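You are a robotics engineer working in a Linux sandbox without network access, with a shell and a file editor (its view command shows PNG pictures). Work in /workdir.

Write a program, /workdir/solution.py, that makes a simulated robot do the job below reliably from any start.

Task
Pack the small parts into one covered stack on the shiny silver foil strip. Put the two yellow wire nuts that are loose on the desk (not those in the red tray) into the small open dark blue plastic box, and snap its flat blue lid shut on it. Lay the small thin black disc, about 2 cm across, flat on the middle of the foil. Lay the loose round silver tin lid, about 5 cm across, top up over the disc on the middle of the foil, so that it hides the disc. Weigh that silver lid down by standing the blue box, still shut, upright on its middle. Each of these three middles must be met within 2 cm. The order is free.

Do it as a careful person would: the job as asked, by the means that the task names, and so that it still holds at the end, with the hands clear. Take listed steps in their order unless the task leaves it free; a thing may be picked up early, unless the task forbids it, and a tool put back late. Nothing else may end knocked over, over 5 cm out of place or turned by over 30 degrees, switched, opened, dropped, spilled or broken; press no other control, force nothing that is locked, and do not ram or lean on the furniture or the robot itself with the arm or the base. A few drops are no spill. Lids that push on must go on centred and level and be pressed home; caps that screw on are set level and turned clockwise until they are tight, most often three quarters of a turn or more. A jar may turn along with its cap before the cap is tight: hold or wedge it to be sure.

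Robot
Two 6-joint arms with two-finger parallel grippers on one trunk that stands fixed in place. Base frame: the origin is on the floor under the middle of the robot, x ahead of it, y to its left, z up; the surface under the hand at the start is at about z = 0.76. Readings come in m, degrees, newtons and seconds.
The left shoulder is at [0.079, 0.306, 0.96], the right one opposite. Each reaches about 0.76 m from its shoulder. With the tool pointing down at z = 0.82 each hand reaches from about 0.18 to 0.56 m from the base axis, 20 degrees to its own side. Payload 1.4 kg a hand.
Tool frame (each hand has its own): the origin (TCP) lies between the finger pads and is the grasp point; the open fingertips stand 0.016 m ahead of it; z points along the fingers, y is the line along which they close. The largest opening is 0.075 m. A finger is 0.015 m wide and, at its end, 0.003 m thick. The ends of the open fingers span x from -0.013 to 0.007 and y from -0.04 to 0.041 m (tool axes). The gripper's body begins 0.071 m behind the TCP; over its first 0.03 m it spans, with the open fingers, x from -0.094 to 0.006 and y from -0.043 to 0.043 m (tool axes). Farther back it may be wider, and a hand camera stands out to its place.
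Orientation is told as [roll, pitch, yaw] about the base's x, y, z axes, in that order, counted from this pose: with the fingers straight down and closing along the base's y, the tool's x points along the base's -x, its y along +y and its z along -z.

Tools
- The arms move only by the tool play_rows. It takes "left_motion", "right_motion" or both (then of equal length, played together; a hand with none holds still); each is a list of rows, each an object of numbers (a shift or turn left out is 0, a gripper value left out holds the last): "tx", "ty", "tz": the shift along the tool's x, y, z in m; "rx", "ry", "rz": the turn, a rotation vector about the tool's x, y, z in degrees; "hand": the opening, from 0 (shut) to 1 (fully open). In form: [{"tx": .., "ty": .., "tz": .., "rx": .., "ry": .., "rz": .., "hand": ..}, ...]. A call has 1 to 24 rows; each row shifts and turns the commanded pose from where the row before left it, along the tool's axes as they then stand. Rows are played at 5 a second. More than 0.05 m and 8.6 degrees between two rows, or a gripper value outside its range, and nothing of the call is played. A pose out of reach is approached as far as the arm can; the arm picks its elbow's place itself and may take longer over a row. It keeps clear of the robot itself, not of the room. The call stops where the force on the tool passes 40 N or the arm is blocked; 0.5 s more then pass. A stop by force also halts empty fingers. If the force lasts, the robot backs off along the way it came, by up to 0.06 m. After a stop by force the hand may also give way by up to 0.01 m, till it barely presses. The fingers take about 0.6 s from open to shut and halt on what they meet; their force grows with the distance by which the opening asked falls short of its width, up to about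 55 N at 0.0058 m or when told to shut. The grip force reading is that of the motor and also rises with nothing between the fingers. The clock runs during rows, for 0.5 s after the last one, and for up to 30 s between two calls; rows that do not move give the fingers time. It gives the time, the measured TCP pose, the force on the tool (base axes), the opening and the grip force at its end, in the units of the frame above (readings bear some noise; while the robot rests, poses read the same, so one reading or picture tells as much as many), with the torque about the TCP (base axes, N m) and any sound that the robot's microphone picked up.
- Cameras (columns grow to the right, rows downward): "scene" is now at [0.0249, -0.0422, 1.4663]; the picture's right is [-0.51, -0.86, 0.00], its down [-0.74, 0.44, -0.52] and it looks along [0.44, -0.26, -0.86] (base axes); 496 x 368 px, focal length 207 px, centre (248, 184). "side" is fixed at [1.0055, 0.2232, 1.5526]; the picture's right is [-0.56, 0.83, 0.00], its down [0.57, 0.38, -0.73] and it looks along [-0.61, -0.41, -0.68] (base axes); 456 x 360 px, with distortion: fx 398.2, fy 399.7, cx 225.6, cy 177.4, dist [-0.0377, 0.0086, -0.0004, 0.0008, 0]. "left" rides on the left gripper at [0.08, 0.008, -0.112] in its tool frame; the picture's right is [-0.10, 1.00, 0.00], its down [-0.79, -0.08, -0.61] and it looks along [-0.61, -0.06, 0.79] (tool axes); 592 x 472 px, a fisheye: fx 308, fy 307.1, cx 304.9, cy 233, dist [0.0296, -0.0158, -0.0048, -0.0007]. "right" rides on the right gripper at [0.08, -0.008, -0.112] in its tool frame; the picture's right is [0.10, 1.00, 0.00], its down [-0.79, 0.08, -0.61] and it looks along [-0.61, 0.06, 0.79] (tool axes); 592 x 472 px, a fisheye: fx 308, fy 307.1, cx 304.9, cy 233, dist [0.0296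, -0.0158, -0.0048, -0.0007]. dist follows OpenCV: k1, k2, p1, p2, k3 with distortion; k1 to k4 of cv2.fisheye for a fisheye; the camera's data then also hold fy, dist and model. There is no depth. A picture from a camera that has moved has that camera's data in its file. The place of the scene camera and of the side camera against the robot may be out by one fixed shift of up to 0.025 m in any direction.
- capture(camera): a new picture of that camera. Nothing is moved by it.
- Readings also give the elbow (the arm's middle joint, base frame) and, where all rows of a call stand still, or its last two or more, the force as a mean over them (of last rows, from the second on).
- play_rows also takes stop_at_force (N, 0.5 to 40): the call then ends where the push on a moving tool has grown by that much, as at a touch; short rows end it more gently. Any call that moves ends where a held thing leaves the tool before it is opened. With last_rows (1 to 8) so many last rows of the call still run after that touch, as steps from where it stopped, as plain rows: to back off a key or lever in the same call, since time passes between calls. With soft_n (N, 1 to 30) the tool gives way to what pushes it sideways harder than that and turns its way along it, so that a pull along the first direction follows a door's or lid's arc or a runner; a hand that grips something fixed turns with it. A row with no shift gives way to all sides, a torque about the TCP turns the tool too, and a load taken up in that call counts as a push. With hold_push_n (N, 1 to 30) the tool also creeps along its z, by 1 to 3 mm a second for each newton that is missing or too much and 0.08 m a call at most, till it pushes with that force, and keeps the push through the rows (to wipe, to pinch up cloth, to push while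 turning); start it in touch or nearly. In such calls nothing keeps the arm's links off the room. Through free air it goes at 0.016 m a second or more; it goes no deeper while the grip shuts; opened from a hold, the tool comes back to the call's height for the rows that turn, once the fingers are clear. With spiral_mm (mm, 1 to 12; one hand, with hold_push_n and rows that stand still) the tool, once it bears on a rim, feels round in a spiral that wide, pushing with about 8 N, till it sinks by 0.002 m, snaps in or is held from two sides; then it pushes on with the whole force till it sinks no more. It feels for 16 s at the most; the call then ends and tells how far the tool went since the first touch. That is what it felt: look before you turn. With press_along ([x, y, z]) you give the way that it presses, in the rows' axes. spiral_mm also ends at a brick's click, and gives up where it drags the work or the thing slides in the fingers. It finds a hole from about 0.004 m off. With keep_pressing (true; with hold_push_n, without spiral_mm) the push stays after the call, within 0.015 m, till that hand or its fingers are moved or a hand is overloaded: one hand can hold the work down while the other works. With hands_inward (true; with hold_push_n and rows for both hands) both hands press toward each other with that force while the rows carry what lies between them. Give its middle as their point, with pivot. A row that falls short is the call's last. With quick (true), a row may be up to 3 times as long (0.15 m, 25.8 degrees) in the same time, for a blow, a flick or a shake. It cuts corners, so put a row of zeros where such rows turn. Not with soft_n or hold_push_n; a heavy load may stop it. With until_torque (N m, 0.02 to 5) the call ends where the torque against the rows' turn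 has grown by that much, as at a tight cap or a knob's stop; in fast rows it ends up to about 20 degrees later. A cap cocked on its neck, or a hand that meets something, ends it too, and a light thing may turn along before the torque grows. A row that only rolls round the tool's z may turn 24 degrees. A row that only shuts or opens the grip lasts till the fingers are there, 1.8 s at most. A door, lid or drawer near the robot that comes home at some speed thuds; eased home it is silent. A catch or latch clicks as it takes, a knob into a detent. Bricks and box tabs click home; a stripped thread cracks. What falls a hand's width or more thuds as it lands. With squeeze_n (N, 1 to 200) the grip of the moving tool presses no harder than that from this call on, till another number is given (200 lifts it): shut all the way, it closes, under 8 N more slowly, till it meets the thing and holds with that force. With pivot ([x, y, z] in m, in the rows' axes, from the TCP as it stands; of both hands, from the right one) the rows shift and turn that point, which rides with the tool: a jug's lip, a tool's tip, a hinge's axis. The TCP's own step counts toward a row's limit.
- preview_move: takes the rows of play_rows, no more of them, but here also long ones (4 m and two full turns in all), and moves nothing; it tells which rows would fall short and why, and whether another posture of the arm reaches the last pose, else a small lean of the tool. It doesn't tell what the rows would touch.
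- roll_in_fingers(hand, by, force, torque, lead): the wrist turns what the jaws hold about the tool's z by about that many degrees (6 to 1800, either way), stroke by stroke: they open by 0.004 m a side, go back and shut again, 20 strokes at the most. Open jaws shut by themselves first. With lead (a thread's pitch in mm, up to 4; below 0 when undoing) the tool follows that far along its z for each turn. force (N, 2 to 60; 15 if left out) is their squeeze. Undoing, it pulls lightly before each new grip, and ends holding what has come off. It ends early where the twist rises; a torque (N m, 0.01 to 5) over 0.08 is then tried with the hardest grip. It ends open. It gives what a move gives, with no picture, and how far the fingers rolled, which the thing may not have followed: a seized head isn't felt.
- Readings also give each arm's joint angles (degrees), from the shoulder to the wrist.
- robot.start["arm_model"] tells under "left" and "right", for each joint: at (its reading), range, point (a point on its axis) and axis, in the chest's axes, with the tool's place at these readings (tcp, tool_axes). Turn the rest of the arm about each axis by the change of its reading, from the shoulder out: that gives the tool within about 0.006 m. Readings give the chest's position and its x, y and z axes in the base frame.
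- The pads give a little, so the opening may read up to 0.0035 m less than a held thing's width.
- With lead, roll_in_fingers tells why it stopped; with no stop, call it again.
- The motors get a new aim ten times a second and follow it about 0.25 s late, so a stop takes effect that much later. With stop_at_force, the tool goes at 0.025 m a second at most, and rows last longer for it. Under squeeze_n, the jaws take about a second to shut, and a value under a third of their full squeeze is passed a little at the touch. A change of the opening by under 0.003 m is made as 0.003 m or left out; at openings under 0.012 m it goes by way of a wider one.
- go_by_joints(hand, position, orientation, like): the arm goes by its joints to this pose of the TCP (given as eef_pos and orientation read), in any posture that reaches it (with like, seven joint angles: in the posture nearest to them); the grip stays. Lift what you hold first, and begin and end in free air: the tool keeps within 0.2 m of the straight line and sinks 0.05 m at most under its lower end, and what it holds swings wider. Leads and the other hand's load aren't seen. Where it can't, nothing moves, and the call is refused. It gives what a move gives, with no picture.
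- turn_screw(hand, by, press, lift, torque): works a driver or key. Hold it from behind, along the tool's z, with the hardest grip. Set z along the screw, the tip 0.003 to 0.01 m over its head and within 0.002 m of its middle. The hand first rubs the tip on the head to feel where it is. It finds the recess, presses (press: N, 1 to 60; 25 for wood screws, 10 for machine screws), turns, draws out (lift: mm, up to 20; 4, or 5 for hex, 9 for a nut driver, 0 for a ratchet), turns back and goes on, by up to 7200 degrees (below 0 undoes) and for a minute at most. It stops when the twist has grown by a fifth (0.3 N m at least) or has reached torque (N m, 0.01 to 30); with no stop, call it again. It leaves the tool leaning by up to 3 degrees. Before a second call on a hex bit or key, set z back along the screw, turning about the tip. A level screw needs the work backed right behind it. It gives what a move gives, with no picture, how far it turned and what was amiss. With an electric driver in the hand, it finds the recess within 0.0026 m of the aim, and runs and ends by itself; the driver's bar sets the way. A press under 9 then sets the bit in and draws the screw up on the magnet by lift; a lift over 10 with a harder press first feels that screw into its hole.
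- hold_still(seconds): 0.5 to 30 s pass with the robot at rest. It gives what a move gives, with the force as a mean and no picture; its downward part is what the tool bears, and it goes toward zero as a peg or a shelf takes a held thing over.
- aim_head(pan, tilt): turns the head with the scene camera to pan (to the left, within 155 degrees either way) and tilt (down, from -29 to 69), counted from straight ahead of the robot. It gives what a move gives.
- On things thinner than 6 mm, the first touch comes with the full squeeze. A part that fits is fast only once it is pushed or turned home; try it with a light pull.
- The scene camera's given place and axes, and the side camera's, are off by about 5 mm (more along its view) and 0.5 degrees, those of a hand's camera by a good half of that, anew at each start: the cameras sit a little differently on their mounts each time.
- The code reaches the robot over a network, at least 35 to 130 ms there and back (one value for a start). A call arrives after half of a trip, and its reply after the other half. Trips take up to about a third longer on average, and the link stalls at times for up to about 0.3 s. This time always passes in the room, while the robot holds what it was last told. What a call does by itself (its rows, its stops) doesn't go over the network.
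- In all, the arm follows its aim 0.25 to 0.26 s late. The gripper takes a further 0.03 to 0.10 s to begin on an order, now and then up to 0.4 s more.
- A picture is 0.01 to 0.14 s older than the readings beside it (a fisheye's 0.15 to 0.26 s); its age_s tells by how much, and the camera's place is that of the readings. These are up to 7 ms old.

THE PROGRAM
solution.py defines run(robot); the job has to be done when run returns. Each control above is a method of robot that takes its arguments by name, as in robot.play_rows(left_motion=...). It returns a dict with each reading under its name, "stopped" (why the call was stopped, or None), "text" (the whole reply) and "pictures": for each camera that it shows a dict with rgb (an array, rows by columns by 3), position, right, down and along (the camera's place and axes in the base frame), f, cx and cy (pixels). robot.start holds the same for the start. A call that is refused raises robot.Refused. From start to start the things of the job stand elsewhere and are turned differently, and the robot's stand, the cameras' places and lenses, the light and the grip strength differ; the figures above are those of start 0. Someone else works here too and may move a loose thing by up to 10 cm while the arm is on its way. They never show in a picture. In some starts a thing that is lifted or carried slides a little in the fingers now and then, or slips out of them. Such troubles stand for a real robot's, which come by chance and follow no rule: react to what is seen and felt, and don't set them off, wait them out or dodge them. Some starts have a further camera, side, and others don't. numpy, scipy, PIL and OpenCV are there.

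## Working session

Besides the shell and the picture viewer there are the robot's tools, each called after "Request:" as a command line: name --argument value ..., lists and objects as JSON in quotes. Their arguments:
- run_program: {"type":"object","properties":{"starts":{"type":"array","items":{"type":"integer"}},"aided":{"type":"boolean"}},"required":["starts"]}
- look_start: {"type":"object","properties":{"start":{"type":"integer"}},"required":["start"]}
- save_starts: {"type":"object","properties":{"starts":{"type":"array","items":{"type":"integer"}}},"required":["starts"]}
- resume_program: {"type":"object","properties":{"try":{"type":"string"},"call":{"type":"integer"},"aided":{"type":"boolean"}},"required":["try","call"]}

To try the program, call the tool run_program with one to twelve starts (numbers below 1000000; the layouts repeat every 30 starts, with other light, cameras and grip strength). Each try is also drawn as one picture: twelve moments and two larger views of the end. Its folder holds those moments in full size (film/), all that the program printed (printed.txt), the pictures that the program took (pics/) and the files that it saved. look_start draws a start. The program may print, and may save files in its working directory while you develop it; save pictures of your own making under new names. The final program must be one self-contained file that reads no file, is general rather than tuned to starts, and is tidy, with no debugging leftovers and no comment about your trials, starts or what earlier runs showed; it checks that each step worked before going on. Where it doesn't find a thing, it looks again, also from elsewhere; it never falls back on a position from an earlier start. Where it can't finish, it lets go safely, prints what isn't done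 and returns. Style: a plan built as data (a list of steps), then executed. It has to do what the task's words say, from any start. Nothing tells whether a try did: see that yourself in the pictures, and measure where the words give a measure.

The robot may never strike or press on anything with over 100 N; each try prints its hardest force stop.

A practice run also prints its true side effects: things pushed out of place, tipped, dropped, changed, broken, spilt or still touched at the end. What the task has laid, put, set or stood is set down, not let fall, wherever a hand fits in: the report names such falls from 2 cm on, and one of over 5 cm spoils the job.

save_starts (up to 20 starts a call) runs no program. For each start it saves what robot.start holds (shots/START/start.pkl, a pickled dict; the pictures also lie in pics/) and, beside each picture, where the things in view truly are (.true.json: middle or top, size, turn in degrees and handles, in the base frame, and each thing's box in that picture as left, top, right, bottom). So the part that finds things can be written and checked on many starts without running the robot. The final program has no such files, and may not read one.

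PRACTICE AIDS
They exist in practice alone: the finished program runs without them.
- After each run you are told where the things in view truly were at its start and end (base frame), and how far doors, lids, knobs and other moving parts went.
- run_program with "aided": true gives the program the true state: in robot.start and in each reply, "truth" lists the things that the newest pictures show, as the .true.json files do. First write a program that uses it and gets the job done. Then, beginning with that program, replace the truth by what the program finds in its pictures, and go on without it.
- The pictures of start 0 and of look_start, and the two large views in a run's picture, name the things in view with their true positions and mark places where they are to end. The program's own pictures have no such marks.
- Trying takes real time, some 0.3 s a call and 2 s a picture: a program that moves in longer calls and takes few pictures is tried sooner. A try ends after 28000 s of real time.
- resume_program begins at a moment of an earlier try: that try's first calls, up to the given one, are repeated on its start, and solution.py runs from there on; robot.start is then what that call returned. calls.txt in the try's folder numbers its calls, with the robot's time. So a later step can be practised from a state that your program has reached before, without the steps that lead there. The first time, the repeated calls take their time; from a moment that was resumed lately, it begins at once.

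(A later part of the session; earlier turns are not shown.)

```bash
cd /workdir && cat src/00_head.py src/10_geom.py src/20_arm.py
```

```text
"""Pack two wire nuts into the blue box and stack disc, tin lid and box on the foil."""
import copy
import itertools
import re
from dataclasses import dataclass

import cv2
import numpy as np
from scipy.spatial.transform import Rotation

DESK = 0.76
DEG = np.pi / 180


class Setback(Exception):
    """An attempt went wrong in a way that another attempt may mend."""


# ---------------------------------------------------------------- geometry

FINGERS_DOWN = np.diag([-1.0, 1.0, -1.0])
TIP = np.array([-0.003, 0.0, 0.016])      # between the fingertips, in the tool's frame


def turn(vector):
    return cv2.Rodrigues(np.asarray(vector, float))[0]


def turn_vector(matrix):
    return Rotation.from_matrix(matrix).as_rotvec()


def frame(axes, origin):
    result = np.eye(4)
    result[:3, :3], result[:3, 3] = axes, origin
    return result


def frame_from_columns(columns, origin):
    u, _, vt = np.linalg.svd(np.array(columns, float).T)
    return frame(u @ vt, origin)


def apply(pose, points):
    return points @ pose[:3, :3].T + pose[:3, 3]


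def difference(pose, other):
    """The shift and the turn, both in base axes, that lead from other to pose."""
    return np.r_[pose[:3, 3] - other[:3, 3], turn_vector(pose[:3, :3] @ other[:3, :3].T)]


def wrap(angle, period=2 * np.pi):
    return (angle + period / 2) % period - period / 2


def heading(yaw):
    return np.array([np.cos(yaw), np.sin(yaw)])


def tool_pose(aim):
    """An aim is (x, y, z, yaw, lean): where the fingertips are, how the hand is turned
    about the vertical, and how far the fingers lean forward about their closing line."""
    axes = turn([0, 0, aim[3]]) @ turn([0, -aim[4], 0]) @ FINGERS_DOWN
    return frame(axes, np.asarray(aim[:3]) - axes @ TIP)


def raised(aim, height):
    return aim + [0, 0, height, 0, 0]


# The hand's shape in the tool's frame. A finger is a wedge; each section gives its z,
# its span along x and its thickness.
FINGER = [(0.016, -0.008, 0.0065, 0.003), (0.0, -0.023, 0.007, 0.008), (-0.024, -0.047, 0.007, 0.0125),
          (-0.044, -0.068, 0.007, 0.024), (-0.06, -0.085, 0.007, 0.028)]
PLATE_EDGE, PLATE_TOP = 0.164, 0.858      # the plate that the arms stand on


def finger_sections(side, opening):
    return np.array([[(x, side * (opening / 2 + out), z) for x in (back, front) for out in (0, thick)]
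                     for z, back, front, thick in FINGER])


def finger_points(opening, step):
    """Points on both fingers, `step` apart along them."""
    table = np.array(FINGER)[::-1]
    z = np.arange(TIP[2], table[0, 0], -step)
    back, front, thick = (np.interp(z, table[:, 0], column) for column in table.T[1:])
    return np.concatenate([np.c_[back + part * (front - back), side * (opening / 2 + out * thick), z]
                           for side in (-1, 1) for out in (0, 1) for part in np.linspace(0, 1, 5)])


def hand_points(opening):
    """Points on the fingers and on the undersides of the gripper's body and its camera."""
    body = np.mgrid[-0.094:0.006:11j, -0.045:0.045:10j, -0.071:-0.071:1j]
    camera = np.mgrid[0.01:0.1:10j, -0.03:0.03:7j, -0.088:-0.088:1j]
    return np.concatenate([finger_points(opening, 0.004), body.reshape(3, -1).T, camera.reshape(3, -1).T])


# ---------------------------------------------------------------- arms

JOINTS = [0, 1, 3, 4, 5, 6]
MAX_OPENING = 0.075
SHOULDER_ROOM = 0.085                                         # kept between the camera and the arm's own base
JOINT_STIFFNESS = np.array([80, 80, 80, 10, 10, 10.0])        # N m per radian
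JOINT_PLAY = np.array([-0.17, -0.03, 0, -0.02, -0.06, -0.04]) * DEG
JOINT_SAG = np.array([0, 0.9, 0.3, 6.3, 10, 0]) * DEG         # per metre of the hand's lever
HAND_CENTRE = np.array([-0.04, 0, -0.1])
USUAL_ERRORS = np.r_[np.zeros(10), -0.8 * DEG, np.zeros(7)]
JOINT_TRAIL = np.array([0.2, 0.6, 0.28, 0.2, 0.24, 0.28]) * DEG   # by which friction holds it back


class Arm:
    """One arm, steered in true coordinates.

    `errors` holds what the calibration has found: six joint offsets, then the shift and
    turn of the arm's base, then those of the camera on its mount.
    """

    def __init__(self, robot, side):
        start = robot.start
        model = start["arm_model"][side]
        chest = np.array(start["chest position"])
        self.robot, self.side, self.reply = robot, side, start
        self.sign = 1 if side == "left" else -1
        self.zero = np.radians(model["at"])[JOINTS]
        self.range = np.radians(model["range"])[JOINTS]
        self.points = np.array(model["point"])[JOINTS] + chest
        self.axes = np.array(model["axis"])[JOINTS]
        self.axes /= np.linalg.norm(self.axes, axis=1, keepdims=True)
        self.zero_pose = frame_from_columns(model["tool_axes"], model["tcp"] + chest)
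        self.mount = np.linalg.inv(self.zero_pose) @ camera_pose(start["pictures"][side])
        self.expected_errors = USUAL_ERRORS.copy()
        self.errors = USUAL_ERRORS.copy()
        self.angles = self.zero.copy()
        self.command = self.zero_pose.copy()
        self.aim = self.present_aim()
        self.drag = np.zeros(6)        # from -1 to 1: which way friction holds each joint back
        self.drift = np.zeros(6)       # what each joint has lately lagged beyond that
        self.astray = False            # a stop has left the commanded pose unknown
        self.shunned = []              # aims that have been tried before and did not serve
        self.greys = []                # the hand's colour in each of its camera's pictures

    # -- kinematics

    def forward(self, angles):
        """The tool's pose at these joint angles, and its Jacobian."""
        pose, axes, points = np.eye(4), [], []
        for axis, point, change in zip(self.axes, self.points, angles - self.zero):
            axes.append(pose[:3, :3] @ axis)
            points.append(apply(pose, point))
            spin = turn(axis * change)
            pose = pose @ frame(spin, point - spin @ point)
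        pose = pose @ self.zero_pose
        return pose, np.c_[np.cross(axes, pose[:3, 3] - np.array(points)), axes].T

    def inverse(self, pose, angles):
        """The joint angles near `angles` that give this pose, or None."""
        for _ in range(25):
            reached, jacobian = self.forward(angles)
            error = difference(pose, reached)
            if np.abs(error).max() < 1e-5:
                return angles
            step = np.linalg.solve(jacobian.T @ jacobian + 1e-5 * np.eye(6), jacobian.T @ error)
            angles = angles + step * min(1, 0.5 / np.abs(step).max())
        return None

    def unread(self, angles, lag):
        """By how much the joints truly stand beyond their readings."""
        pose, jacobian = self.forward(angles)
        lever = jacobian[2] + np.cross(jacobian[3:].T, pose[:3, :3] @ HAND_CENTRE)[:, 2]
        return self.errors[:6] + JOINT_PLAY * np.clip(lag / (0.2 * DEG), -1, 1) - JOINT_SAG * lever

    def true_base(self):
        tilt = turn(self.errors[9:12])
        return frame(tilt, self.points[0] - tilt @ self.points[0] + self.errors[6:9])

    def true_mount(self):
        return self.mount @ frame(turn(self.errors[15:]), self.errors[12:15])

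    def true_tool(self, angles, lag):
        return self.true_base() @ self.forward(angles + self.unread(angles, lag))[0]

    def angles_for(self, aim, lag=0.0):
        """The joint readings at which the hand truly stands at this aim, or None."""
        bearing = self.bearing(aim)
        near = np.array([-self.sign * bearing, 0.5, 1.5, 1.0, 1.57, self.sign * (aim[3] - bearing)])
        angles = self.inverse(np.linalg.inv(self.true_base()) @ tool_pose(aim), near)
        return None if angles is None else angles - self.unread(angles - self.errors[:6], lag)

    def bearing(self, place):
        return np.arctan2(place[1] - self.points[0, 1], place[0] - self.points[0, 0])

    def ease(self, aim):
        """How far, in radians, the joints stay from their limits at this aim."""
        angles = self.angles_for(aim)
        camera = (tool_pose(aim) @ self.mount)[:2, 3]
        if angles is None or np.linalg.norm(camera - self.points[0, :2]) < SHOULDER_ROOM:
            return -1.0
        return min((angles - self.range[:, 0]).min(), (self.range[:, 1] - angles).min(),
                   angles[2] - 30 * DEG)

    def reluctance(self, aim):
        """A cost that grows each time an aim like this one has failed."""
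        return 1.5 * sum(np.linalg.norm((aim - other)[:2]) < 0.01 and np.abs(aim - other)[3:].max() < 20 * DEG
                         for other in self.shunned)

    # -- readings

    def reading(self, name):
        return self.reply[f"{self.side}_{name}"]

    @property
    def width(self):
        return self.reading("gripper_width")

    def read_pose(self):
        axes = Rotation.from_euler("xyz", self.reading("orientation"), degrees=True).as_matrix()
        return frame(axes @ FINGERS_DOWN, self.reading("eef_pos"))

    def lag(self):
        commanded = self.inverse(self.command, self.angles)
        return np.zeros(6) if commanded is None else commanded - self.angles

    def tool(self):
        return self.true_tool(self.angles, self.lag())

    def present_aim(self):
        pose = self.tool()
        tip = apply(pose, TIP)
        yaw = np.arctan2(-pose[0, 1], pose[1, 1])
        yaw = self.bearing(tip) + wrap(yaw - self.bearing(tip))
        return np.r_[tip, yaw, np.arctan2(pose[:2, 2] @ heading(yaw), -pose[2, 2])]

    def note(self, reply):
        self.reply = reply
        guess = np.radians(self.reading("joint angles"))[JOINTS]
        angles = self.inverse(self.read_pose(), guess)
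        self.angles = guess if angles is None else angles

    # -- moves

    def rows_through(self, poses):
        rows = []
        for before, after in zip([self.command] + poses, poses):
            step = np.linalg.inv(before) @ after
            values = np.r_[step[:3, 3], turn_vector(step[:3, :3]) / DEG]
            rows.append(dict(zip(("tx", "ty", "tz", "rx", "ry", "rz"), map(float, values))))
        return rows

    def play(self, poses):
        for first in range(0, len(poses), 24):
            part = poses[first:first + 24]
            self.note(self.robot.play_rows(**{self.side + "_motion": self.rows_through(part)}))
            self.command = part[-1]
            if self.reply["stopped"] or "out of reach" in self.reply["text"]:
                self.astray = True
                raise Setback(f"the {self.side} arm was stopped: {self.reply['stopped'] or 'out of reach'}")

    def move(self, *aims, pace=0.03):
        """Go through these aims in straight lines, leading each joint by what it trails."""
        path = []
        for start, end in zip((self.aim,) + aims, aims):
            change = np.asarray(end) - start
            count = int(max(np.linalg.norm(change[:3]) / pace, np.linalg.norm(change[3:]) / (6 * DEG))) + 1
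            path += [start + change * (i + 1) / count for i in range(count)]
        angles, lag, poses = self.angles, self.lag(), []
        for aim in path:
            wanted = self.angles_for(aim, lag)
            if wanted is None:
                raise Setback(f"the {self.side} arm cannot follow the way")
            way = wanted - angles
            self.drag += (np.sign(way) - self.drag) * np.tanh(np.abs(way) / (0.15 * DEG))
            lag = self.drift + JOINT_TRAIL * self.drag
            angles = self.angles_for(aim, lag)
            poses.append(self.forward(angles + lag)[0])
        self.aim = np.array(aims[-1], float)
        self.play(poses)
        self.drift += 0.3 * np.clip(self.lag() - lag, -0.4 * DEG, 0.4 * DEG)

    def miss(self):
        """From the fingertips to where they were last sent."""
        return (self.aim - self.present_aim())[:3]

    def push_down(self, force):
        """Press straight down with this force, by winding up the soft joints."""
        wound = self.angles - self.forward(self.angles)[1][2] * force / JOINT_STIFFNESS
        before = self.angles + self.lag()
        self.play([self.forward(before + (wound - before) * part)[0] for part in (0.25, 0.5, 0.75, 1)])

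    def may_reach(self, aim):
        """Ask the robot whether it would come down to this aim without meeting itself."""
        poses = [self.forward(self.angles_for(raised(aim, height)))[0] for height in (0.05, 0.03, 0.02, 0.01, 0)]
        text = self.robot.preview_move(**{self.side + "_motion": self.rows_through(poses)})["text"]
        return not re.search(r"fall short: row (1, )?[2-5]", text)

    def regain_command(self):
        """After a stop the commanded pose is unknown: rise a little and set it anew."""
        self.command = self.read_pose()
        poses = [frame(np.eye(3), [0, 0, height]) @ self.command for height in (0.01, 0.025, 0.04)]
        self.note(self.robot.play_rows(**{self.side + "_motion": self.rows_through(poses)}))
        self.command = self.read_pose()
        self.note(self.robot.go_by_joints(hand=self.side, position=self.reading("eef_pos"),
                                          orientation=self.reading("orientation"),
                                          like=self.reading("joint angles")))
        self.aim, self.astray = self.present_aim(), False

    def rest(self, seconds=0.5):
        self.note(self.robot.hold_still(seconds=seconds))

    def grip(self, opening, **options):
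        row = {"hand": float(np.clip(opening / MAX_OPENING, 0, 1))}
        self.note(self.robot.play_rows(**{self.side + "_motion": [row]}, **options))


def camera_pose(picture):
    return frame_from_columns([picture[k] for k in ("right", "down", "along")], picture["position"])
```

```bash
cd /workdir && cat src/30_view.py src/40_calib.py
```

```text
# ---------------------------------------------------------------- pictures

CELL = 0.001                                   # the desk is mapped in cells of this size
MAP_ORIGIN = np.array([0.12, -0.52])
MAP_SHAPE = (560, 1200)
COLOUR_STEPS = 64                              # kept of each level of a smoothed picture


def cell_places(step):
    """The middles of the map's blocks of step by step cells."""
    i, j = np.mgrid[:MAP_SHAPE[0] // step, :MAP_SHAPE[1] // step]
    return MAP_ORIGIN + CELL * (np.stack([i, j], -1) * step + (step - 1) / 2)


def at_height(places, z):
    places = np.asarray(places, float)
    return np.concatenate([places, np.full(places.shape[:-1] + (1,), z)], -1)


def blur(image, sigma):
    return cv2.GaussianBlur(image, (0, 0), sigma)


def sample(image, pixels, interpolation=cv2.INTER_LINEAR):
    """The image's values at a two-dimensional array of pixels; zero outside it."""
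    return cv2.remap(image, np.ascontiguousarray(pixels, np.float32), None, interpolation)


def marked(mask, pixels):
    """Which of these pixels the mask marks; none outside the picture."""
    return sample(mask, pixels[None], cv2.INTER_NEAREST)[0] > 0


def disk(radius):
    return cv2.getStructuringElement(cv2.MORPH_ELLIPSE, (2 * radius + 1, 2 * radius + 1))


class View:
    """A picture from a hand camera, with the pose that the calibration gives it."""

    def __init__(self, arm, picture):
        self.arm, self.rgb, self.opening = arm, picture["rgb"], arm.width
        self.focal = np.array([picture["f"], picture["fy"]])
        self.centre = np.array([picture["cx"], picture["cy"]])
        self.lens = np.r_[picture["dist"][::-1], 1]
        self.angles = arm.inverse(camera_pose(picture) @ np.linalg.inv(arm.mount), arm.angles)
        self.lag = arm.lag()
        self.slack = np.zeros(6)               # what the arm's calibration leaves unexplained
        self.update_pose()
        self.mask_robot()
        self.sort_colours()
        self.grain = self.bare = None

    def update_pose(self):
        arm = self.arm
        pose = arm.true_tool(self.angles, self.lag) @ arm.true_mount()
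        self.pose = frame(turn(self.slack[3:]) @ pose[:3, :3], pose[:3, 3] + self.slack[:3])

    def tool(self):
        return self.pose @ np.linalg.inv(self.arm.true_mount())

    def sensitivity(self):
        """How the camera's pose changes with each of the arm's errors."""
        tool, jacobian = self.arm.forward(self.angles + self.arm.errors[:6])
        jacobian[:3] += np.cross(jacobian[3:].T, tool[:3, :3] @ self.arm.mount[:3, 3]).T
        by_base = np.eye(6)
        by_base[:3, 3:] = np.cross(np.eye(3), self.pose[:3, 3] - self.arm.points[0]).T
        return np.c_[jacobian, by_base, np.kron(np.eye(2), self.pose[:3, :3])]

    def project(self, points):
        local = (points - self.pose[:3, 3]) @ self.pose[:3, :3]
        radius = np.hypot(local[..., 0], local[..., 1]) + 1e-12
        angle = np.minimum(np.arctan2(radius, local[..., 2]), 1.4)
        scale = angle * np.polyval(self.lens, angle ** 2) / radius
        return self.centre + self.focal * scale[..., None] * local[..., :2]

    def on_plane(self, pixels, z):
        """Where the rays through these pixels meet the level plane at height z."""
        flat = (pixels - self.centre) / self.focal
        radius = np.linalg.norm(flat, axis=-1, keepdims=True) + 1e-12
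        angle = radius
        for _ in range(6):
            angle = radius / np.polyval(self.lens, angle ** 2)
        rays = np.concatenate([flat * np.sin(angle) / radius, np.cos(angle)], -1) @ self.pose[:3, :3].T
        return self.pose[:3, 3] + rays * (z - self.pose[2, 3]) / np.minimum(rays[..., 2:], -1e-3)

    def slant(self, places):
        """The tangent of the angle from the vertical at which these places of the desk are seen."""
        return np.linalg.norm(places - self.pose[:2, 3], axis=-1) / (self.pose[2, 3] - DESK)

    def paint(self, mask, points):
        cv2.fillConvexPoly(mask, cv2.convexHull(self.project(points).round().astype(np.int32)), 1)

    def mask_hand(self):
        """The pixels that the hand covers or that lie outside the lens's circle."""
        pixels = np.mgrid[:self.rgb.shape[0], :self.rgb.shape[1]][::-1].transpose(1, 2, 0)
        mask = (np.linalg.norm((pixels - self.centre) / self.focal, axis=-1) > 0.98).astype(np.uint8)
        tool = self.tool()
        for side in (-1, 1):
            finger = finger_sections(side, self.opening)
            for pair in zip(finger, finger[1:]):
                self.paint(mask, apply(tool, np.concatenate(pair)))
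        mask[int(self.project(apply(tool, np.array([0.007, 0, -0.058])))[1]):] = 1
        return cv2.dilate(mask, disk(2))

    def mask_robot(self):
        """Mark as hidden what the hand and the plate cover."""
        height, width = self.rgb.shape[:2]
        pixels = np.mgrid[2:height:4, 2:width:4][::-1].transpose(1, 2, 0)
        plate = [self.on_plane(pixels, z)[..., 0] < PLATE_EDGE for z in (PLATE_TOP, PLATE_TOP - 0.04)]
        plate = (plate[0] & (self.pose[2, 3] > PLATE_TOP) | plate[1]).astype(np.uint8)
        self.hidden = self.mask_hand() | cv2.resize(plate, (width, height), interpolation=cv2.INTER_NEAREST)

    def foreseen(self, aim):
        """The view that this camera would have from another aim, without its picture."""
        view = copy.copy(self)
        view.pose, view.opening = tool_pose(aim) @ self.arm.true_mount(), self.arm.width
        view.mask_robot()
        return view

    def sort_colours(self):
        """Sort the pixels by colour, against the wood nearby. The hand serves as grey, taken from
        pictures in which little light off the desk tints it."""
        smooth = blur(self.rgb.astype(np.float32), 1.0)
        self.arm.greys.append(np.median(smooth[-90:-30, 200:400], axis=(0, 1)) + 2)
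        grey = sorted(self.arm.greys, key=lambda grey: grey[0] / grey[2])[min(len(self.arm.greys) // 4, 3)]
        self.colour = np.uint16(smooth * (COLOUR_STEPS * grey[1] / grey))
        red, green, blue = np.log((smooth + 2) * (grey[1] / grey)).transpose(2, 0, 1)
        warm, yellow = 1.5 * red - green - 0.5 * blue, green - blue
        brown = (self.hidden == 0) & (warm > 0.25) & (red - green > 0.12) & (red - green < 0.7)

        def nearby(values):
            small = [cv2.resize(np.float32(image), None, fx=0.125, fy=0.125, interpolation=cv2.INTER_AREA)
                     for image in (values * brown, brown)]
            total, share = (blur(image, 3) + 0.05 * blur(image, 12) + 1e-4 * image.mean() for image in small)
            return cv2.resize(total / (share + 1e-9), values.shape[::-1])

        lightness = green - nearby(green)
        plain = warm / np.maximum(nearby(warm), 0.3) < 0.55
        yellow = (yellow - nearby(yellow) > 0.4) & (lightness > -0.2) & (red - green > -0.1)
        masks = {
            "yellow": yellow,
            "blue": (warm < -0.15) & (red - green < -0.08) & (green < np.log(235)),
            "dark": plain & ((lightness < 0.3) | (green < blur(green, 20) - 0.15)),
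            "light": plain & (lightness > 0.55) & (red - green > -0.22),
            "plain": plain,
            "warm": (red - blue > 0.4) & (lightness > -1),
            "wood": ~plain & ~yellow & (red - green > 0.1) & (red - green < 0.9) & (lightness < 0.8),
            "ground": ~plain | (red - blue > 0.3),
        }
        self.masks = {name: mask.astype(np.uint8) for name, mask in masks.items()}

    def showing(self, colour):
        return self.masks[colour] & (1 - self.hidden)

    def plate_edge(self):
        """Where the ground begins to show past the plate, in a picture taken from over its edge."""
        places = np.mgrid[0.11:0.21:0.001, -0.08:0.08:0.004].transpose(1, 2, 0) + [0, self.pose[1, 3]]
        ground = sample(self.masks["ground"], self.project(at_height(places, PLATE_TOP)), cv2.INTER_NEAREST)
        return places[np.cumsum(ground.mean(1) - 0.35).argmin(), 0, 0]

    def lay_flat(self):
        """Spread the grain of the desk, as this picture shows it, over the map."""
        places = cell_places(4)
        pixels = cv2.resize(self.project(at_height(places, DESK)).astype(np.float32), MAP_SHAPE[::-1])
        steep = self.slant(places) < 1.3
        bare = sample(cv2.erode(self.showing("wood"), disk(3), borderValue=0), pixels, cv2.INTER_NEAREST)
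        bare = (bare * np.kron(steep, np.ones((4, 4), np.uint8))).astype(np.float32)
        shade = sample(np.log(self.rgb.sum(2, dtype=np.float32) + 20), pixels, cv2.INTER_CUBIC) * bare
        fine, coarse = (blur(shade, s) / (blur(bare, s) + 1e-4) for s in (1.0, 4.0))
        self.grain, self.bare = np.float16((fine - coarse) * bare), bare.astype(np.uint8)

    def forget_colours(self):
        """Save memory once the picture serves the calibration alone."""
        self.colour = self.masks = None


# ---------------------------------------------------------------- calibration

ERROR_SPREAD = np.r_[np.array([1, 0.7, 0.7, 3, 2.5, 3]) * DEG,
                     [0.005] * 3, np.array([0.3, 0.3, 0.1]) * DEG, [0.0025] * 3, [0.3 * DEG] * 3]
SLACK_SPREAD = np.r_[[0.0004] * 3, [0.08 * DEG] * 3]
PATCH = 18                                     # half the side of a patch of grain, in cells


@dataclass
class Link:
    """Patches of grain that two views share: their rays, and the weights of their misfit."""
    views: tuple
    rays: tuple
    weights: np.ndarray


def correlation_peak(scores):
    """The place of the best score from the middle, to a fraction of a cell, and its weight."""
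    i, j = np.unravel_index(scores.argmax(), scores.shape)
    if scores[i, j] < 0.6 or not (0 < i < len(scores) - 1 and 0 < j < len(scores) - 1):
        return None
    near = scores[i - 1:i + 2, j - 1:j + 2].astype(float)
    slope = np.array([near[2, 1] - near[0, 1], near[1, 2] - near[1, 0]]) / 2
    mixed = (near[2, 2] + near[0, 0] - near[2, 0] - near[0, 2]) / 4
    bend = -np.array([[near[2, 1] + near[0, 1] - 2 * near[1, 1], mixed],
                      [mixed, near[1, 2] + near[1, 0] - 2 * near[1, 1]]])
    if np.linalg.eigvalsh(bend)[0] < 5e-4:
        return None
    shift = np.array([i, j]) - len(scores) // 2 + np.linalg.solve(bend, slope)
    return shift, np.linalg.cholesky(bend / (1.03 - near[1, 1])).T


def link_views(first, second, reach):
    """Find the patches of one view in the other, up to `reach` cells from where expected."""
    outer = PATCH + reach
    shared = cv2.blur((first.bare * second.bare).astype(np.float32), (2 * PATCH, 2 * PATCH))
    places, shifts, weights = [], [], []
    for i, j in itertools.product(*(range(outer, size - outer, 26) for size in MAP_SHAPE)):
        if shared[i, j] > 0.9:
            peak = correlation_peak(cv2.matchTemplate(
                np.float32(second.grain[i - outer:i + outer + 1, j - outer:j + outer + 1]),
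                np.float32(first.grain[i - PATCH:i + PATCH + 1, j - PATCH:j + PATCH + 1]), cv2.TM_CCOEFF_NORMED))
            if peak:
                places.append(MAP_ORIGIN + CELL * np.array([i, j]))
                shifts.append(CELL * peak[0])
                weights.append(3 * peak[1] / CELL)
    if len(places) < 4:
        return None
    ends = np.array(places), np.array(places) + shifts
    rays = tuple(apply(np.linalg.inv(view.pose), at_height(end, DESK)) for view, end in zip((first, second), ends))
    return Link((first, second), rays, np.array(weights))


def ray_feet(view, rays):
    """Where these rays of a view meet the desk."""
    rays = rays @ view.pose[:3, :3].T
    return view.pose[:2, 3] + rays[:, :2] * (DESK - view.pose[2, 3]) / rays[:, 2:]


def foot_slopes(view, feet):
    """How the feet of a view's rays move with a shift and a turn of its camera."""
    rays = at_height(feet, DESK) - view.pose[:3, 3]
    by_shift = np.tile(np.eye(2, 3), (len(rays), 1, 1))
    by_shift[:, :, 2] = -rays[:, :2] / rays[:, 2:]
    return np.concatenate([by_shift, np.cross(rays[:, None], by_shift)], 2)


class Calibration:
    """Finds the arms' errors by making the desk's grain agree in all their pictures."""

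    def __init__(self, arms):
        self.arms, self.views, self.links, self.later = arms, [], [], []

    def partners(self, view, among, count):
        overlap = [int((view.bare[::8, ::8] & other.bare[::8, ::8]).sum()) for other in among]
        return [among[i] for i in np.argsort(overlap)[::-1][:count]]

    def connect(self, view, partners, reach):
        self.links = [link for link in self.links if link.views[0] is not view]
        self.links += filter(None, (link_views(view, other, reach) for other in partners))

    def solve(self, tolerances=(2, 1, 1)):
        """Robust least squares; each round forgives misfits up to its tolerance."""
        shared = 18 * len(self.arms)
        slots = {view: np.arange(6) + 6 * n for n, view in enumerate(self.views)}
        spread = np.r_[np.tile(ERROR_SPREAD, len(self.arms)), np.tile(SLACK_SPREAD, len(self.views))]
        for tolerance in tolerances:
            normal, slope = np.zeros((6 * len(slots),) * 2), np.zeros(6 * len(slots))
            for link in self.links:
                one, two = map(ray_feet, link.views, link.rays)
                by_one, by_two = (foot_slopes(view, (one + two) / 2) for view in link.views)
                misfit = np.einsum("nij,nj->ni", link.weights, one - two)
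                trust = 1 / np.sqrt(tolerance ** 2 + (misfit ** 2).sum(1, keepdims=True))
                rows = (link.weights @ np.concatenate([by_one, -by_two], 2) * trust[..., None]).reshape(-1, 12)
                where = np.concatenate([slots[view] for view in link.views])
                normal[np.ix_(where, where)] += rows.T @ rows
                slope[where] += rows.T @ (misfit * trust).ravel()
            chain = np.eye(len(slope), len(spread), shared)
            for view in self.views:
                first = 18 * self.arms.index(view.arm)
                chain[slots[view], first:first + 18] = view.sensitivity()
            values = np.concatenate([arm.errors - arm.expected_errors for arm in self.arms] + [v.slack for v in self.views])
            values -= np.linalg.solve(chain.T @ normal @ chain + np.diag(spread ** -2.0),
                                      chain.T @ slope + values / spread ** 2)
            for n, arm in enumerate(self.arms):
                arm.errors = values[18 * n:18 * n + 18] + arm.expected_errors
            for view in self.views:
                view.slack = values[shared + slots[view]]
                view.update_pose()

    def add(self, view):
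        """Take in a picture of an arm that is calibrated already; the last twelve are kept."""
        self.later.append(view)
        if len(self.later) > 12:
            oldest = self.later.pop(0)
            self.views.remove(oldest)
            self.links = [link for link in self.links if oldest not in link.views]
        view.lay_flat()
        self.connect(view, self.partners(view, self.views, 3), 5)
        self.views.append(view)
        self.solve()

    def begin_arm(self, views):
        """Calibrate one arm from its first pictures, taking them in one after the other."""
        self.views += views
        for count, view in enumerate(views[1:], 1):
            for stale in views[:count + 1] if count < 5 else [view]:
                stale.update_pose()
                stale.lay_flat()
            self.connect(view, self.partners(view, views[:count], 3), 14)
            self.solve((30, 15, 8, 4, 2, 1))
        self.relink(views, 6, (4, 2, 1))

    def mosaic(self, arm):
        views = [view for view in self.views if view.arm is arm]
        for view in views:
            view.lay_flat()
        return sum(view.grain for view in views) / np.maximum(sum(view.bare for view in views), 1)

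    def join_arms(self):
        """Bring the second arm's map of the grain into register with the first one's."""
        fixed, loose = (np.clip(self.mosaic(arm), -0.05, 0.05).astype(np.float32) for arm in self.arms)
        arm, margin, options = self.arms[1], 70, []
        pivot = (arm.points[0, :2] + arm.errors[6:8] - MAP_ORIGIN) / CELL
        padded = cv2.copyMakeBorder(fixed, *[margin] * 4, cv2.BORDER_CONSTANT)
        for angle in np.arange(-8, 8.1, 0.5):
            turned = cv2.warpAffine(loose, cv2.getRotationMatrix2D(pivot[::-1], angle, 1), MAP_SHAPE[::-1])
            scores = cv2.matchTemplate(padded, turned, cv2.TM_CCORR)
            options.append((scores.max(), angle, np.unravel_index(scores.argmax(), scores.shape)))
        _, angle, place = max(options)
        arm.errors[0] += angle * DEG * np.sign(arm.axes[0, 2])
        arm.errors[6:8] += (np.array(place) - margin) * CELL
        for view in self.views:
            view.update_pose()
        self.relink(self.views, 8, (8, 4, 2, 1))

    def anchor_to_plate(self):
        """Shift the whole map so that the plate's edge lies where it is known to be."""
        shift = PLATE_EDGE - min(self.views, key=lambda view: view.pose[0, 3]).plate_edge()
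        for arm in self.arms:
            arm.errors[6] += shift
            arm.expected_errors[6] += shift
        for view in self.views:
            view.update_pose()
            view.mask_robot()
        self.relink(self.views, 4, (2, 1, 1))

    def proven_desk(self):
        """The places whose grain several pairs of pictures have shown to lie on the desk."""
        cells = []
        for link in self.links:
            one, two = map(ray_feet, link.views, link.rays)
            cells.append(np.round(one[np.linalg.norm(one - two, axis=1) < 0.001] / 0.02))
        cells, counts = np.unique(np.concatenate(cells), axis=0, return_counts=True)
        return 0.02 * cells[counts >= 3]

    def relink(self, views, reach, tolerances):
        for view in views:
            view.lay_flat()
        for view in views:
            partners = []
            for arm in self.arms:
                partners += self.partners(view, [v for v in views if v.arm is arm and v is not view], 2)
            self.connect(view, partners, reach)
        self.solve(tolerances)
```

```bash
cd /workdir && cat src_v6/50_things.py src_v6/60_scene.py src/70_plan.py
```

```text
# ---------------------------------------------------------------- finding things

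def ring(length, width, corner, z):
    """A rectangle with round corners at height z; its long side lies along x."""
    angles = (np.arange(4)[:, None] + np.linspace(0, 1, 7)).ravel() * np.pi / 2
    signs = np.repeat([(1, 1), (-1, 1), (-1, -1), (1, -1)], 7, axis=0)
    return at_height(signs * [length / 2 - corner, width / 2 - corner] + corner * heading(angles).T, z)


def circle(diameter, z):
    return ring(diameter, diameter, diameter / 2, z)


@dataclass(eq=False)
class Shape:
    """What a thing looks like and how it is held. Its origin is the middle of its underside."""
    size: tuple            # length, width and height
    rings: list            # the outline of these is sought in pictures
    colours: tuple         # the pixel masks that it shows in
    contrasts: list        # sums of red, green and blue, one of which is greater on it than around it
    round: bool = False
    slop: float = 0.0      # how far its real outline may stray from the drawn one
    grip: float = 0.0      # how high above its underside the fingertips take it
    squeeze: float = 15.0  # newtons

    def __post_init__(self):
        self.length, self.width, self.height = self.size
        self.points = np.concatenate(self.rings)
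        corner = self.width / 2 if self.round else 0.003
        self.solid = np.concatenate([ring(self.length, self.width, corner, z) for z in (0, self.height)])


BLUISH, YELLOWISH, DARKER = [(-1, 0.3, 0.7)], [(0, 1, -1)], [(-0.2, -0.2, -0.2)]
NUT_RINGS = [circle(0.011, 0.001), circle(0.0075, 0.0165), circle(0.004, 0.0185)]
BOX_RINGS = [ring(0.0606, 0.0266, 0.004, 0), ring(0.0638, 0.0298, 0.0045, 0.03), ring(0.0638, 0.0298, 0.0045, 0.0423)]
LID_RINGS = [ring(0.065, 0.031, 0.006, 0.001), ring(0.0655, 0.0315, 0.006, 0.005)]
NUT = Shape((0.011, 0.011, 0.018), NUT_RINGS, ("yellow",), YELLOWISH, round=True, grip=0.010, squeeze=10)
FALLEN_NUT = Shape((0.018, 0.011, 0.011),
                   [(part[:, [2, 1, 0]] - [0.0095, 0, 0]) @ turn([0, -6 * DEG, 0]) + [0, 0, 0.0046] for part in NUT_RINGS],
                   ("yellow",), YELLOWISH, grip=0.0015, squeeze=10)
OPEN_BOX = Shape((0.064, 0.030, 0.042), BOX_RINGS, ("blue", "plain"), BLUISH, grip=0.022)
SHUT_BOX = Shape((0.066, 0.032, 0.048), BOX_RINGS + [part + [0, 0, 0.042] for part in LID_RINGS], ("blue", "plain"),
                 BLUISH + DARKER, grip=0.024, squeeze=20)
BOX_LID = Shape((0.066, 0.032, 0.006), LID_RINGS, ("blue", "plain"), BLUISH, squeeze=20)
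DISC = Shape((0.022, 0.022, 0.006), [circle(0.022, z) for z in (0, 0.006)], ("dark",),
             [(-1.1, 0, 0.8)] + DARKER, round=True, grip=0.001)
TIN_LID = Shape((0.051, 0.051, 0.010), [circle(0.0482, 0.010)], ("light",), [(0, 0, 1)] + DARKER,
                round=True, grip=0.001, squeeze=20)
FOIL = Shape((0.152, 0.044, 0.025), [ring(0.147, 0.038, 0.002, 0.007)], ("plain",), [(-0.8, 0.2, 1)], slop=0.003)


def standing(x, y, yaw=0.0, z=DESK):
    return frame(turn([0, 0, yaw]), [x, y, z])


def yaw_of(pose):
    return np.arctan2(pose[1, 0], pose[0, 0])


def outline(shape, pose, eye, count=72):
    """Points of the shape, in its own frame, spread evenly along its outline as seen from eye."""
    rays = apply(pose, shape.points) - eye
    flat = rays[:, :2] / np.maximum(-rays[:, 2:], 1e-3)
    hull = cv2.convexHull(flat.astype(np.float32), returnPoints=False)[:, 0]
    hull = np.r_[hull, hull[0]]
    run = np.r_[0, np.cumsum(np.linalg.norm(np.diff(flat[hull], axis=0), axis=1))]
    steps = np.linspace(0, run[-1], count, endpoint=False)
    return np.stack([np.interp(steps, run, column) for column in shape.points[hull].T], 1)


@dataclass(eq=False)
class Sighting:
    shape: Shape
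    pose: np.ndarray
    score: float           # from 0 to 1: how well the picture bears it out


def find_edges(view, shape, pose, reach):
    """The outline's points, their outward directions in the picture, the pixels of the edges
    found within `reach` pixels of them, and how clear these edges are."""
    points = outline(shape, pose, view.pose[:3, 3])
    pixels = view.project(apply(pose, points))
    along = np.roll(pixels, -1, 0) - np.roll(pixels, 1, 0)
    outward = along[:, ::-1] * [1, -1] / np.linalg.norm(along, axis=1, keepdims=True)
    outward *= np.sign((outward * (pixels - pixels.mean(0))).sum())
    offsets = np.arange(-reach - 1, reach + 1.1, 0.5)
    lines = sample(view.colour, pixels[:, None] + offsets[:, None] * outward[:, None]) / COLOUR_STEPS
    fall = ((lines[:, :-4] - lines[:, 4:]) @ np.transpose(shape.contrasts)).max(2)
    best = (fall * np.exp(-0.5 * (offsets[2:-2] / reach) ** 2))[:, 1:-1].argmax(1) + 1
    before, peak, after = (fall[np.arange(len(fall)), best + i] for i in (-1, 0, 1))
    offset = offsets[best + 2] + np.clip(0.25 * (after - before) / np.maximum(2 * peak - before - after, 1e-6), -0.5, 0.5)
    clear = np.clip(peak / (0.15 * lines.mean((1, 2)) + 1), 0, 1)
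    return points, outward, pixels + offset[:, None] * outward, clear


def fit(view, free, shape, start, spread=None, axes=np.eye(3)):
    """Move the shape from `start` until its outline lies on the picture's edges, where the mask
    `free` lets them show. `spread` says how far it may shift along and turn about `axes`; by
    default it slides on its support."""
    if spread is None:
        spread = [0.02, 0.02, 0, 0, 0, 0 if shape.round else 0.5]
    spread = np.asarray(spread)
    scale = view.focal[0] / np.linalg.norm(start[:3, 3] - view.pose[:3, 3])
    tolerance = 0.6 + scale * shape.slop

    def posed(change):
        change = change * spread
        return frame(turn(axes @ change[3:]) @ start[:3, :3], start[:3, 3] + axes @ change[:3])

    change = np.zeros(6)
    for reach in (max(4, round(0.005 * scale)), 4, 3, 2.5, 2.5):
        points, outward, edges, clear = find_edges(view, shape, posed(change), reach + round(tolerance))
        shown = marked(free, view.project(apply(posed(change), points)))
        misses = [((view.project(apply(posed(change + step), points)) - edges) * outward).sum(1)
                  for step in np.r_[np.zeros((1, 6)), 1e-4 * np.eye(6)]]
        miss, slopes = misses[0], (np.array(misses[1:]) - misses[0]).T / 1e-4
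        weights = shown * clear ** 2 / (max(tolerance, reach - 2.5) ** 2 + miss ** 2)
        change -= np.linalg.solve(slopes.T * weights @ slopes + np.eye(6), slopes.T @ (weights * miss) + change)
    pose = posed(change)
    pixels = view.project(apply(pose, points))
    inside = np.concatenate([pixels.mean(0) + part * (pixels - pixels.mean(0)) for part in (0.25, 0.5, 0.75)])
    inside = inside[marked(free, inside)]
    if shown.mean() < 0.5 or not len(inside):
        return Sighting(shape, pose, 0.0)
    edged = (clear * np.exp(-0.5 * (miss / (tolerance + 0.6)) ** 2))[shown].mean()
    filled = np.mean([marked(view.masks[name], inside).mean() for name in shape.colours])
    return Sighting(shape, pose, edged * filled)


def patch_moments(polygon):
    """The middle and the covariance of a polygon's area."""
    m = cv2.moments((polygon[:, :2] * 1000).astype(np.float32))
    area = max(m["m00"], 1e-9)
    return (np.array([m["m10"], m["m01"]]) / area / 1000,
            np.array([[m["mu20"], m["mu11"]], [m["mu11"], m["mu02"]]]) / area / 1e6)


def candidates(view, shape, z):
    """Poses at which the shape would cover a patch of its colour."""
    eye, level = view.pose[:3, 3], z + shape.height / 2

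    def drawn(pose):
        points = apply(pose, outline(shape, pose, eye, 32))
        return patch_moments(eye + (points - eye) * (level - eye[2]) / (points[:, 2:] - eye[2]))

    for name in shape.colours:
        mask = cv2.morphologyEx(view.showing(name), cv2.MORPH_OPEN, disk(1))
        mask = cv2.morphologyEx(cv2.morphologyEx(mask, cv2.MORPH_CLOSE, disk(2)), cv2.MORPH_OPEN, disk(2))
        for contour in cv2.findContours(mask, cv2.RETR_LIST, cv2.CHAIN_APPROX_NONE)[0]:
            middle, cover = patch_moments(view.on_plane(contour[:, 0], level))
            if len(contour) < 12 or view.slant(middle) > 1.6:
                continue
            if not 0.2 < np.trace(cover) / np.trace(drawn(standing(*middle, 0, z))[1]) < 3:
                continue
            options = []
            for yaw in [0] if shape.round else np.arange(0, 180, 10) * DEG:
                centre, spread = drawn(standing(*middle, yaw, z))
                options.append((np.linalg.norm(spread - cover) / np.linalg.norm(spread), yaw, 2 * middle - centre))
            mismatch, yaw, place = min(options, key=lambda option: option[0])
            if mismatch < 0.65:
                yield standing(*place, yaw, z)
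                if shape is FALLEN_NUT:
                    yield standing(*place, yaw + np.pi, z)


def apart(pose, other):
    return np.linalg.norm(pose[:2, 3] - other[:2, 3])


# ---------------------------------------------------------------- the scene

CONVINCING = 0.55                              # the score from which a sighting is believed
RELIEF_STEP = 2                                # map cells to one cell of the height map
CLUTTER_LEVELS = [0.14, 0.11, 0.09, 0.07, 0.055, 0.045, 0.035, 0.025, 0.018, 0.012, 0.007, 0.003]


@dataclass(eq=False)
class Thing:
    name: str
    shapes: tuple                  # the ways in which it may lie
    shape: Shape = None
    pose: np.ndarray = None        # where it was last seen or left
    known: bool = False            # it has not been missed there since
    seen_in: View = None
    cover: "Thing" = None          # what it is inside of, or part of
    searches: int = 0              # how often it has been sought in vain

    @property
    def place(self):
        return self.pose[:2, 3]

    @property
    def top(self):
        return self.pose[2, 3] + (0.001 if self.shape is FOIL else self.shape.height)

    def solid(self):
        return apply(self.pose, self.shape.solid)

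    def spans(self, pose):
        """Whether that pose's origin lies over or under this thing."""
        local = np.abs((np.linalg.inv(self.pose) @ pose)[:2, 3])
        return (local < [self.shape.length / 2, self.shape.width / 2]).all()


@dataclass(eq=False)
class Hold:
    """A thing between the fingers."""
    arm: Arm
    thing: Thing
    pose: np.ndarray               # in the tool's frame
    span: float                    # its width along the closing line
    placings: int = 0              # how often it has been tried to place it from this grip

    def solid(self):
        return apply(self.pose, self.thing.shape.solid)

    def lost(self):
        return self.arm.width < self.span - 0.007

    def level_lean(self):
        """The lean of the hand at which the thing is level."""
        return np.arctan2(-self.pose[0, 2], -self.pose[2, 2])


def relief_cells(points):
    cells = np.round((points[..., :2] - MAP_ORIGIN) / (RELIEF_STEP * CELL)).astype(int)
    return np.clip(cells, 0, np.array(MAP_SHAPE) // RELIEF_STEP - 1)


class Relief:
    """The heights of everything on the desk, to keep the hand clear of; `soft` things may be brushed."""

    def __init__(self, clutter, things, soft=()):
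        heights = clutter.copy()
        for thing in things:
            footprint = np.zeros_like(heights)
            corners = cv2.convexHull(relief_cells(thing.solid())[:, ::-1].astype(np.int32))
            cv2.fillConvexPoly(footprint, corners, thing.solid()[:, 2].max() - DESK)
            heights = np.maximum(heights, footprint)
        self.heights, self.grown = heights, {}
        self.soft = Relief(np.zeros_like(clutter), soft) if soft else None

    def depth(self, points, margin):
        """How deep these points reach into the relief, with all in it grown sideways by the margin."""
        if margin not in self.grown:
            self.grown[margin] = cv2.dilate(self.heights, disk(round(margin / (RELIEF_STEP * CELL))))
        return (DESK + self.grown[margin][tuple(relief_cells(points).T)] - points[:, 2]).max()

    def crowding(self, points):
        """A cost for standing close to things."""
        near, loose, wide = (max(self.depth(points, margin), 0) / 0.003 for margin in (0.002, 0.006, 0.014))
        brushing = self.soft is not None and self.soft.depth(points, 0.002) > 0.003
        return 10 * near + 4 * min(loose, 1) + min(wide, 1) + brushing


class Scene:
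    """What is known of the things on the desk."""

    def __init__(self, things):
        self.things, self.hold, self.clutter = things, None, None

    def exposed(self, *but):
        held = self.hold and self.hold.thing
        return [thing for thing in self.things if thing.known and not thing.cover and thing not in (held, *but)]

    def missing(self):
        return [thing for thing in self.things if not thing.known and not thing.cover]

    def pile(self, thing):
        """The thing and those that lie under or on it."""
        return [other for other in self.exposed() if other.spans(thing.pose) or thing.spans(other.pose)]

    def relief(self, *but):
        return Relief(self.clutter, self.exposed(*but), [thing for thing in but if thing.shape is FOIL])

    def free_pixels(self, view, thing, top):
        """Where a thing with its top at this height is hidden neither by the robot nor by taller things."""
        hidden = np.zeros_like(view.hidden)
        for other in self.exposed(thing):
            if other.top > top:
                view.paint(hidden, other.solid())
        if self.hold and self.hold.arm is view.arm and self.hold.thing is not thing:
            view.paint(hidden, apply(view.tool(), self.hold.solid()))
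        return 1 - (view.hidden | cv2.dilate(hidden, disk(3)))

    def in_sight(self, view, thing):
        """The share of the thing's outline that this view should show well."""
        if view.slant(thing.place) > 1.5:
            return 0.0
        pixels = view.project(apply(thing.pose, outline(thing.shape, thing.pose, view.pose[:3, 3])))
        return marked(self.free_pixels(view, thing, thing.top), pixels).mean()

    def refit(self, view, thing, shape, pose, spread=None):
        top = Thing(thing.name, (), shape, pose).top
        return fit(view, self.free_pixels(view, thing, top), shape, pose, spread)

    def support(self, thing, shape, pose):
        """The height at which a thing of this shape would come to rest there."""
        under = [other.top for other in self.exposed(thing)
                 if other.spans(pose) and other.shape.length > shape.width / 2]
        return DESK if shape is FOIL else max([DESK] + under)

    def plausible(self, view, thing, sighting):
        """A thing of the job rests on another one or has bare wood around it."""
        shape, pose = sighting.shape, sighting.pose
        support = self.support(thing, shape, pose)
        if abs(support - pose[2, 3]) > 0.004:
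            return False
        if thing.pose is not None and self.clutter[tuple(relief_cells(pose[:3, 3]))] > 0.01:
            return False
        around = view.project(apply(pose, ring(shape.length + 0.02, shape.width + 0.02, 0.01, 0)))
        return support > DESK or marked(view.masks["wood"], around).mean() > 0.3

    def best_sighting(self, thing, views, shapes, guesses=()):
        """The place where these views agree best that the thing lies."""
        levels = [DESK]
        if thing.pose is not None:
            levels += [other.top for other in self.exposed(thing)
                       if other.top > DESK + 0.004 and apart(other.pose, thing.pose) < 0.1]
        options = []
        for shape, view in itertools.product(shapes, views):
            for pose in itertools.chain(guesses, *(candidates(view, shape, level) for level in levels)):
                sighting = self.refit(view, thing, shape, pose)
                if sighting.score > 0.4 and self.plausible(view, thing, sighting):
                    options.append(sighting)
        tried, best = [], Sighting(None, None, 0.0)
        for option in sorted(options, key=lambda option: -option.score):
            if not any(option.shape is other.shape and np.abs(difference(option.pose, other.pose)[:3]).max() < 0.004
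                       for other in tried):
                tried.append(option)
                best = max(best, self.poll(thing, option, views), key=lambda sighting: sighting.score)
        return best

    def places_on_foil(self, thing):
        """On the foil no colour sets the disc or the tin lid apart, so they are tried all over it."""
        grid = np.mgrid[-0.07:0.071:0.01, -0.02:0.021:0.01].reshape(2, -1).T
        return [foil.pose @ standing(x, y, 0, foil.top - DESK) for foil in self.exposed() for x, y in grid
                if foil.shape is FOIL and thing.shape in (DISC, TIN_LID) and apart(foil.pose, thing.pose) < 0.1]

    def search(self, thing, views):
        sighting = self.best_sighting(thing, views, thing.shapes, self.places_on_foil(thing))
        if sighting.score > CONVINCING:
            thing.shape, thing.pose, thing.known, thing.searches = sighting.shape, sighting.pose, True, 0
        return thing.known

    def suppose_hidden(self, thing):
        """A disc that no longer shows anywhere on the desk lies under the tin lid."""
        for lid in self.exposed():
            if lid.shape is TIN_LID and thing.shape is DISC and not thing.known:
                thing.pose, thing.known = thing.pose if lid.spans(thing.pose) else lid.pose, True

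    def poll(self, thing, option, views):
        """The sighting, judged and refined by all the views that should show it."""
        trial = Thing(thing.name, (), option.shape, option.pose)
        votes = [self.refit(view, thing, option.shape, option.pose) for view in views
                 if self.in_sight(view, trial) > 0.7]
        shift = np.median([difference(vote.pose, option.pose) for vote in votes + [option] if vote.score > 0.4], axis=0)
        pose = frame(turn(shift[3:]) @ option.pose[:3, :3], option.pose[:3, 3] + shift[:3])
        scores = [vote.score for vote in votes if apart(vote.pose, pose) < 0.003 + 2 * option.shape.slop]
        return Sighting(option.shape, pose, sum(scores) / len(votes) if len(scores) >= min(2, len(views)) else 0.0)

    def map_clutter(self, views):
        """Carve the height of all else on the desk: a place is free where the ground shows through it."""
        size = tuple(side // RELIEF_STEP for side in MAP_SHAPE)
        ballots = []
        for view in views:
            mask = np.zeros_like(view.hidden)
            for thing in self.exposed():
                view.paint(mask, thing.solid())
            through = cv2.dilate(mask, disk(3)) | view.masks["ground"]
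            ballots.append(np.float32(np.where(through, 1, -0.5) * (1 - view.hidden)))
        self.clutter = np.full(size, CLUTTER_LEVELS[0], np.float32)
        for level in CLUTTER_LEVELS[1:]:
            points = at_height(cell_places(8), DESK + level)
            votes = sum(sample(ballot, cv2.resize(view.project(points).astype(np.float32), size[::-1]))
                        for view, ballot in zip(views, ballots))
            self.clutter[votes > 0.9] = level if level > CLUTTER_LEVELS[-1] else 0
        self.clutter = np.maximum(self.clutter, cv2.dilate(self.clutter * (self.clutter > 0.03), disk(3)))
        self.clutter[:relief_cells(np.array([PLATE_EDGE, 0]))[0] + 1] = PLATE_TOP - DESK

    def update(self, view):
        """Follow the things that a new picture shows, and notice those that have moved or are gone,
        unless a thing that is missing itself may still be hiding them."""
        for thing in sorted(self.exposed(), key=lambda thing: -thing.top):
            share = self.in_sight(view, thing)
            if share < 0.55:
                continue
            sighting = self.refit(view, thing, thing.shape, thing.pose)
            if sighting.score < 0.75:
                elsewhere = self.best_sighting(thing, [view], [thing.shape])
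                if elsewhere.score > max(sighting.score + 0.1, 0.7) and apart(elsewhere.pose, thing.pose) < 0.13:
                    sighting = elsewhere
            if sighting.score > CONVINCING:
                thing.pose, thing.seen_in = sighting.pose, view
            elif sighting.score < 0.3 and share > 0.8 and view.slant(thing.place) < 1:
                thing.known = any(lost.pose is not None and lost.spans(thing.pose) for lost in self.missing())

    def update_hold(self, view):
        """Measure how the box or its lid sits between the fingers, where it may have slid down and tilted."""
        hold, tool, shape = self.hold, view.tool(), self.hold.thing.shape
        if shape not in (BOX_LID, OPEN_BOX, SHUT_BOX):
            return
        free = 1 - view.hidden * (shape is BOX_LID)       # the box stands out in front of the fingers
        steady, slid = (fit(view, free, shape, tool @ hold.pose, spread, tool[:3, :3])
                        for spread in ([0.005, 0.0005, 0, 0, 0, 0.01], [0.002, 0.0005, 0.006, 0, 0.1, 0.01]))
        sighting = slid if slid.score > steady.score + 0.1 else steady
        if sighting.score > CONVINCING:
            hold.pose = np.linalg.inv(tool) @ sighting.pose


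# ---------------------------------------------------------------- choosing hand poses

LEANS = np.radians([0, 12, -12, 24, -24, 36])
YAWS = np.radians(np.arange(-180, 181, 15))
HOVER = DESK + 0.06                            # empty fingers travel no lower than this
CLEARANCE = 0.012


@dataclass(eq=False)
class Stance:
    """A pose for taking or leaving a thing, the opening for it, and what it costs."""
    aim: np.ndarray
    opening: float
    cost: float = 0.0
    entry: np.ndarray = None       # an aim to pass on the way down, where that is not straight


def arm_cost(arm, aim):
    """How awkward it is for the arm to come down to this aim; infinite if it cannot."""
    roll = abs(aim[3] - arm.bearing(aim))
    ease = min(arm.ease(aim), arm.ease(raised(aim, 0.05))) if roll < 120 * DEG else -1
    if ease < 4 * DEG:
        return np.inf
    return 2 * max(0, 1 - ease / (15 * DEG)) + abs(aim[4]) / (15 * DEG) + roll / (180 * DEG) + arm.reluctance(aim)


def ranked(arm, stances, relief):
    """The stances that will do, the best first, once the arm's ease and the hand's room are counted in."""
    for stance in stances:
        stance.cost += arm_cost(arm, stance.aim)
        if stance.cost < np.inf:
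            stance.cost += relief.crowding(apply(tool_pose(stance.aim), hand_points(stance.opening)))
    return sorted((stance for stance in stances if stance.cost < 40), key=lambda stance: stance.cost)


def grasps(thing):
    """The ways of taking a thing, grouped by how it then lies in the hand: (span, stances)."""
    shape, yaw = thing.shape, yaw_of(thing.pose)
    half_turns = np.arange(-2, 3) * np.pi
    ways = [(shape.width, YAWS if shape.round else yaw + half_turns, 0.0)]
    if not shape.round and shape is not FALLEN_NUT:
        ways.append((shape.length, yaw + np.pi / 2 + half_turns, 1.0))
    for (span, yaws, cost), lean in itertools.product(ways, LEANS):
        z = thing.pose[2, 3] + shape.grip + 0.006 * abs(np.sin(lean))
        yield span, [Stance(np.r_[thing.place, z, yaw, lean], min(span + 0.02, MAX_OPENING), cost) for yaw in yaws]


def releases(hold, target, yaws):
    """The stances that leave the held thing level with the middle of its underside at target."""
    stances = []
    for yaw in yaws:
        aim = np.r_[0, 0, 0, yaw, hold.level_lean()]
        aim[:3] = target - (tool_pose(aim) @ hold.pose)[:3, 3]
        stances.append(Stance(aim, min(hold.span + 0.008, MAX_OPENING)))
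    return stances


def lowest_way(arm, goal, floor):
    """Aims that lead to above the goal, keeping as low as `floor` lets them. They swerve where
    that pays, and lean the hand where the arm could not follow otherwise."""
    change = goal - arm.aim
    count = int(max(np.linalg.norm(change[:2]) / 0.018, np.linalg.norm(change[3:]) / (5 * DEG))) + 2
    parts, steps = np.linspace(0, 1, count)[:, None], np.arange(count)
    aside = heading(np.arctan2(change[1], change[0]) + np.pi / 2) * min(np.linalg.norm(change[:2]), 0.2)
    slopes = 0.012 * np.maximum(np.abs(steps - steps[:, None]) - 1, 0)
    end = np.r_[goal[:2], max(floor(goal), goal[2]), goal[3:]]
    for lean in LEANS:
        ways = []
        for swerve in (0, 0.25, -0.25, 0.5, -0.5):
            aims = arm.aim + parts * change + [0, 0, 0, 0, lean]
            aims[:, :2] += swerve * np.sin(np.pi * parts) * aside
            floors = np.array([floor(aim) for aim in aims])
            floors[[0, -1]] = np.maximum(floors[[0, -1]], [arm.aim[2] - 0.012, goal[2]])
            aims[:, 2] = (floors - slopes).max(1)
            ways.append((aims[:, 2].mean() + 0.012 * abs(swerve), [*aims, end]))
        for _, aims in sorted(ways, key=lambda way: way[0]):
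            if all(arm.ease(aim) > 0 for aim in aims):
                return aims
    arm.shunned.append(goal)
    raise Setback(f"the {arm.side} arm has no way there")
```

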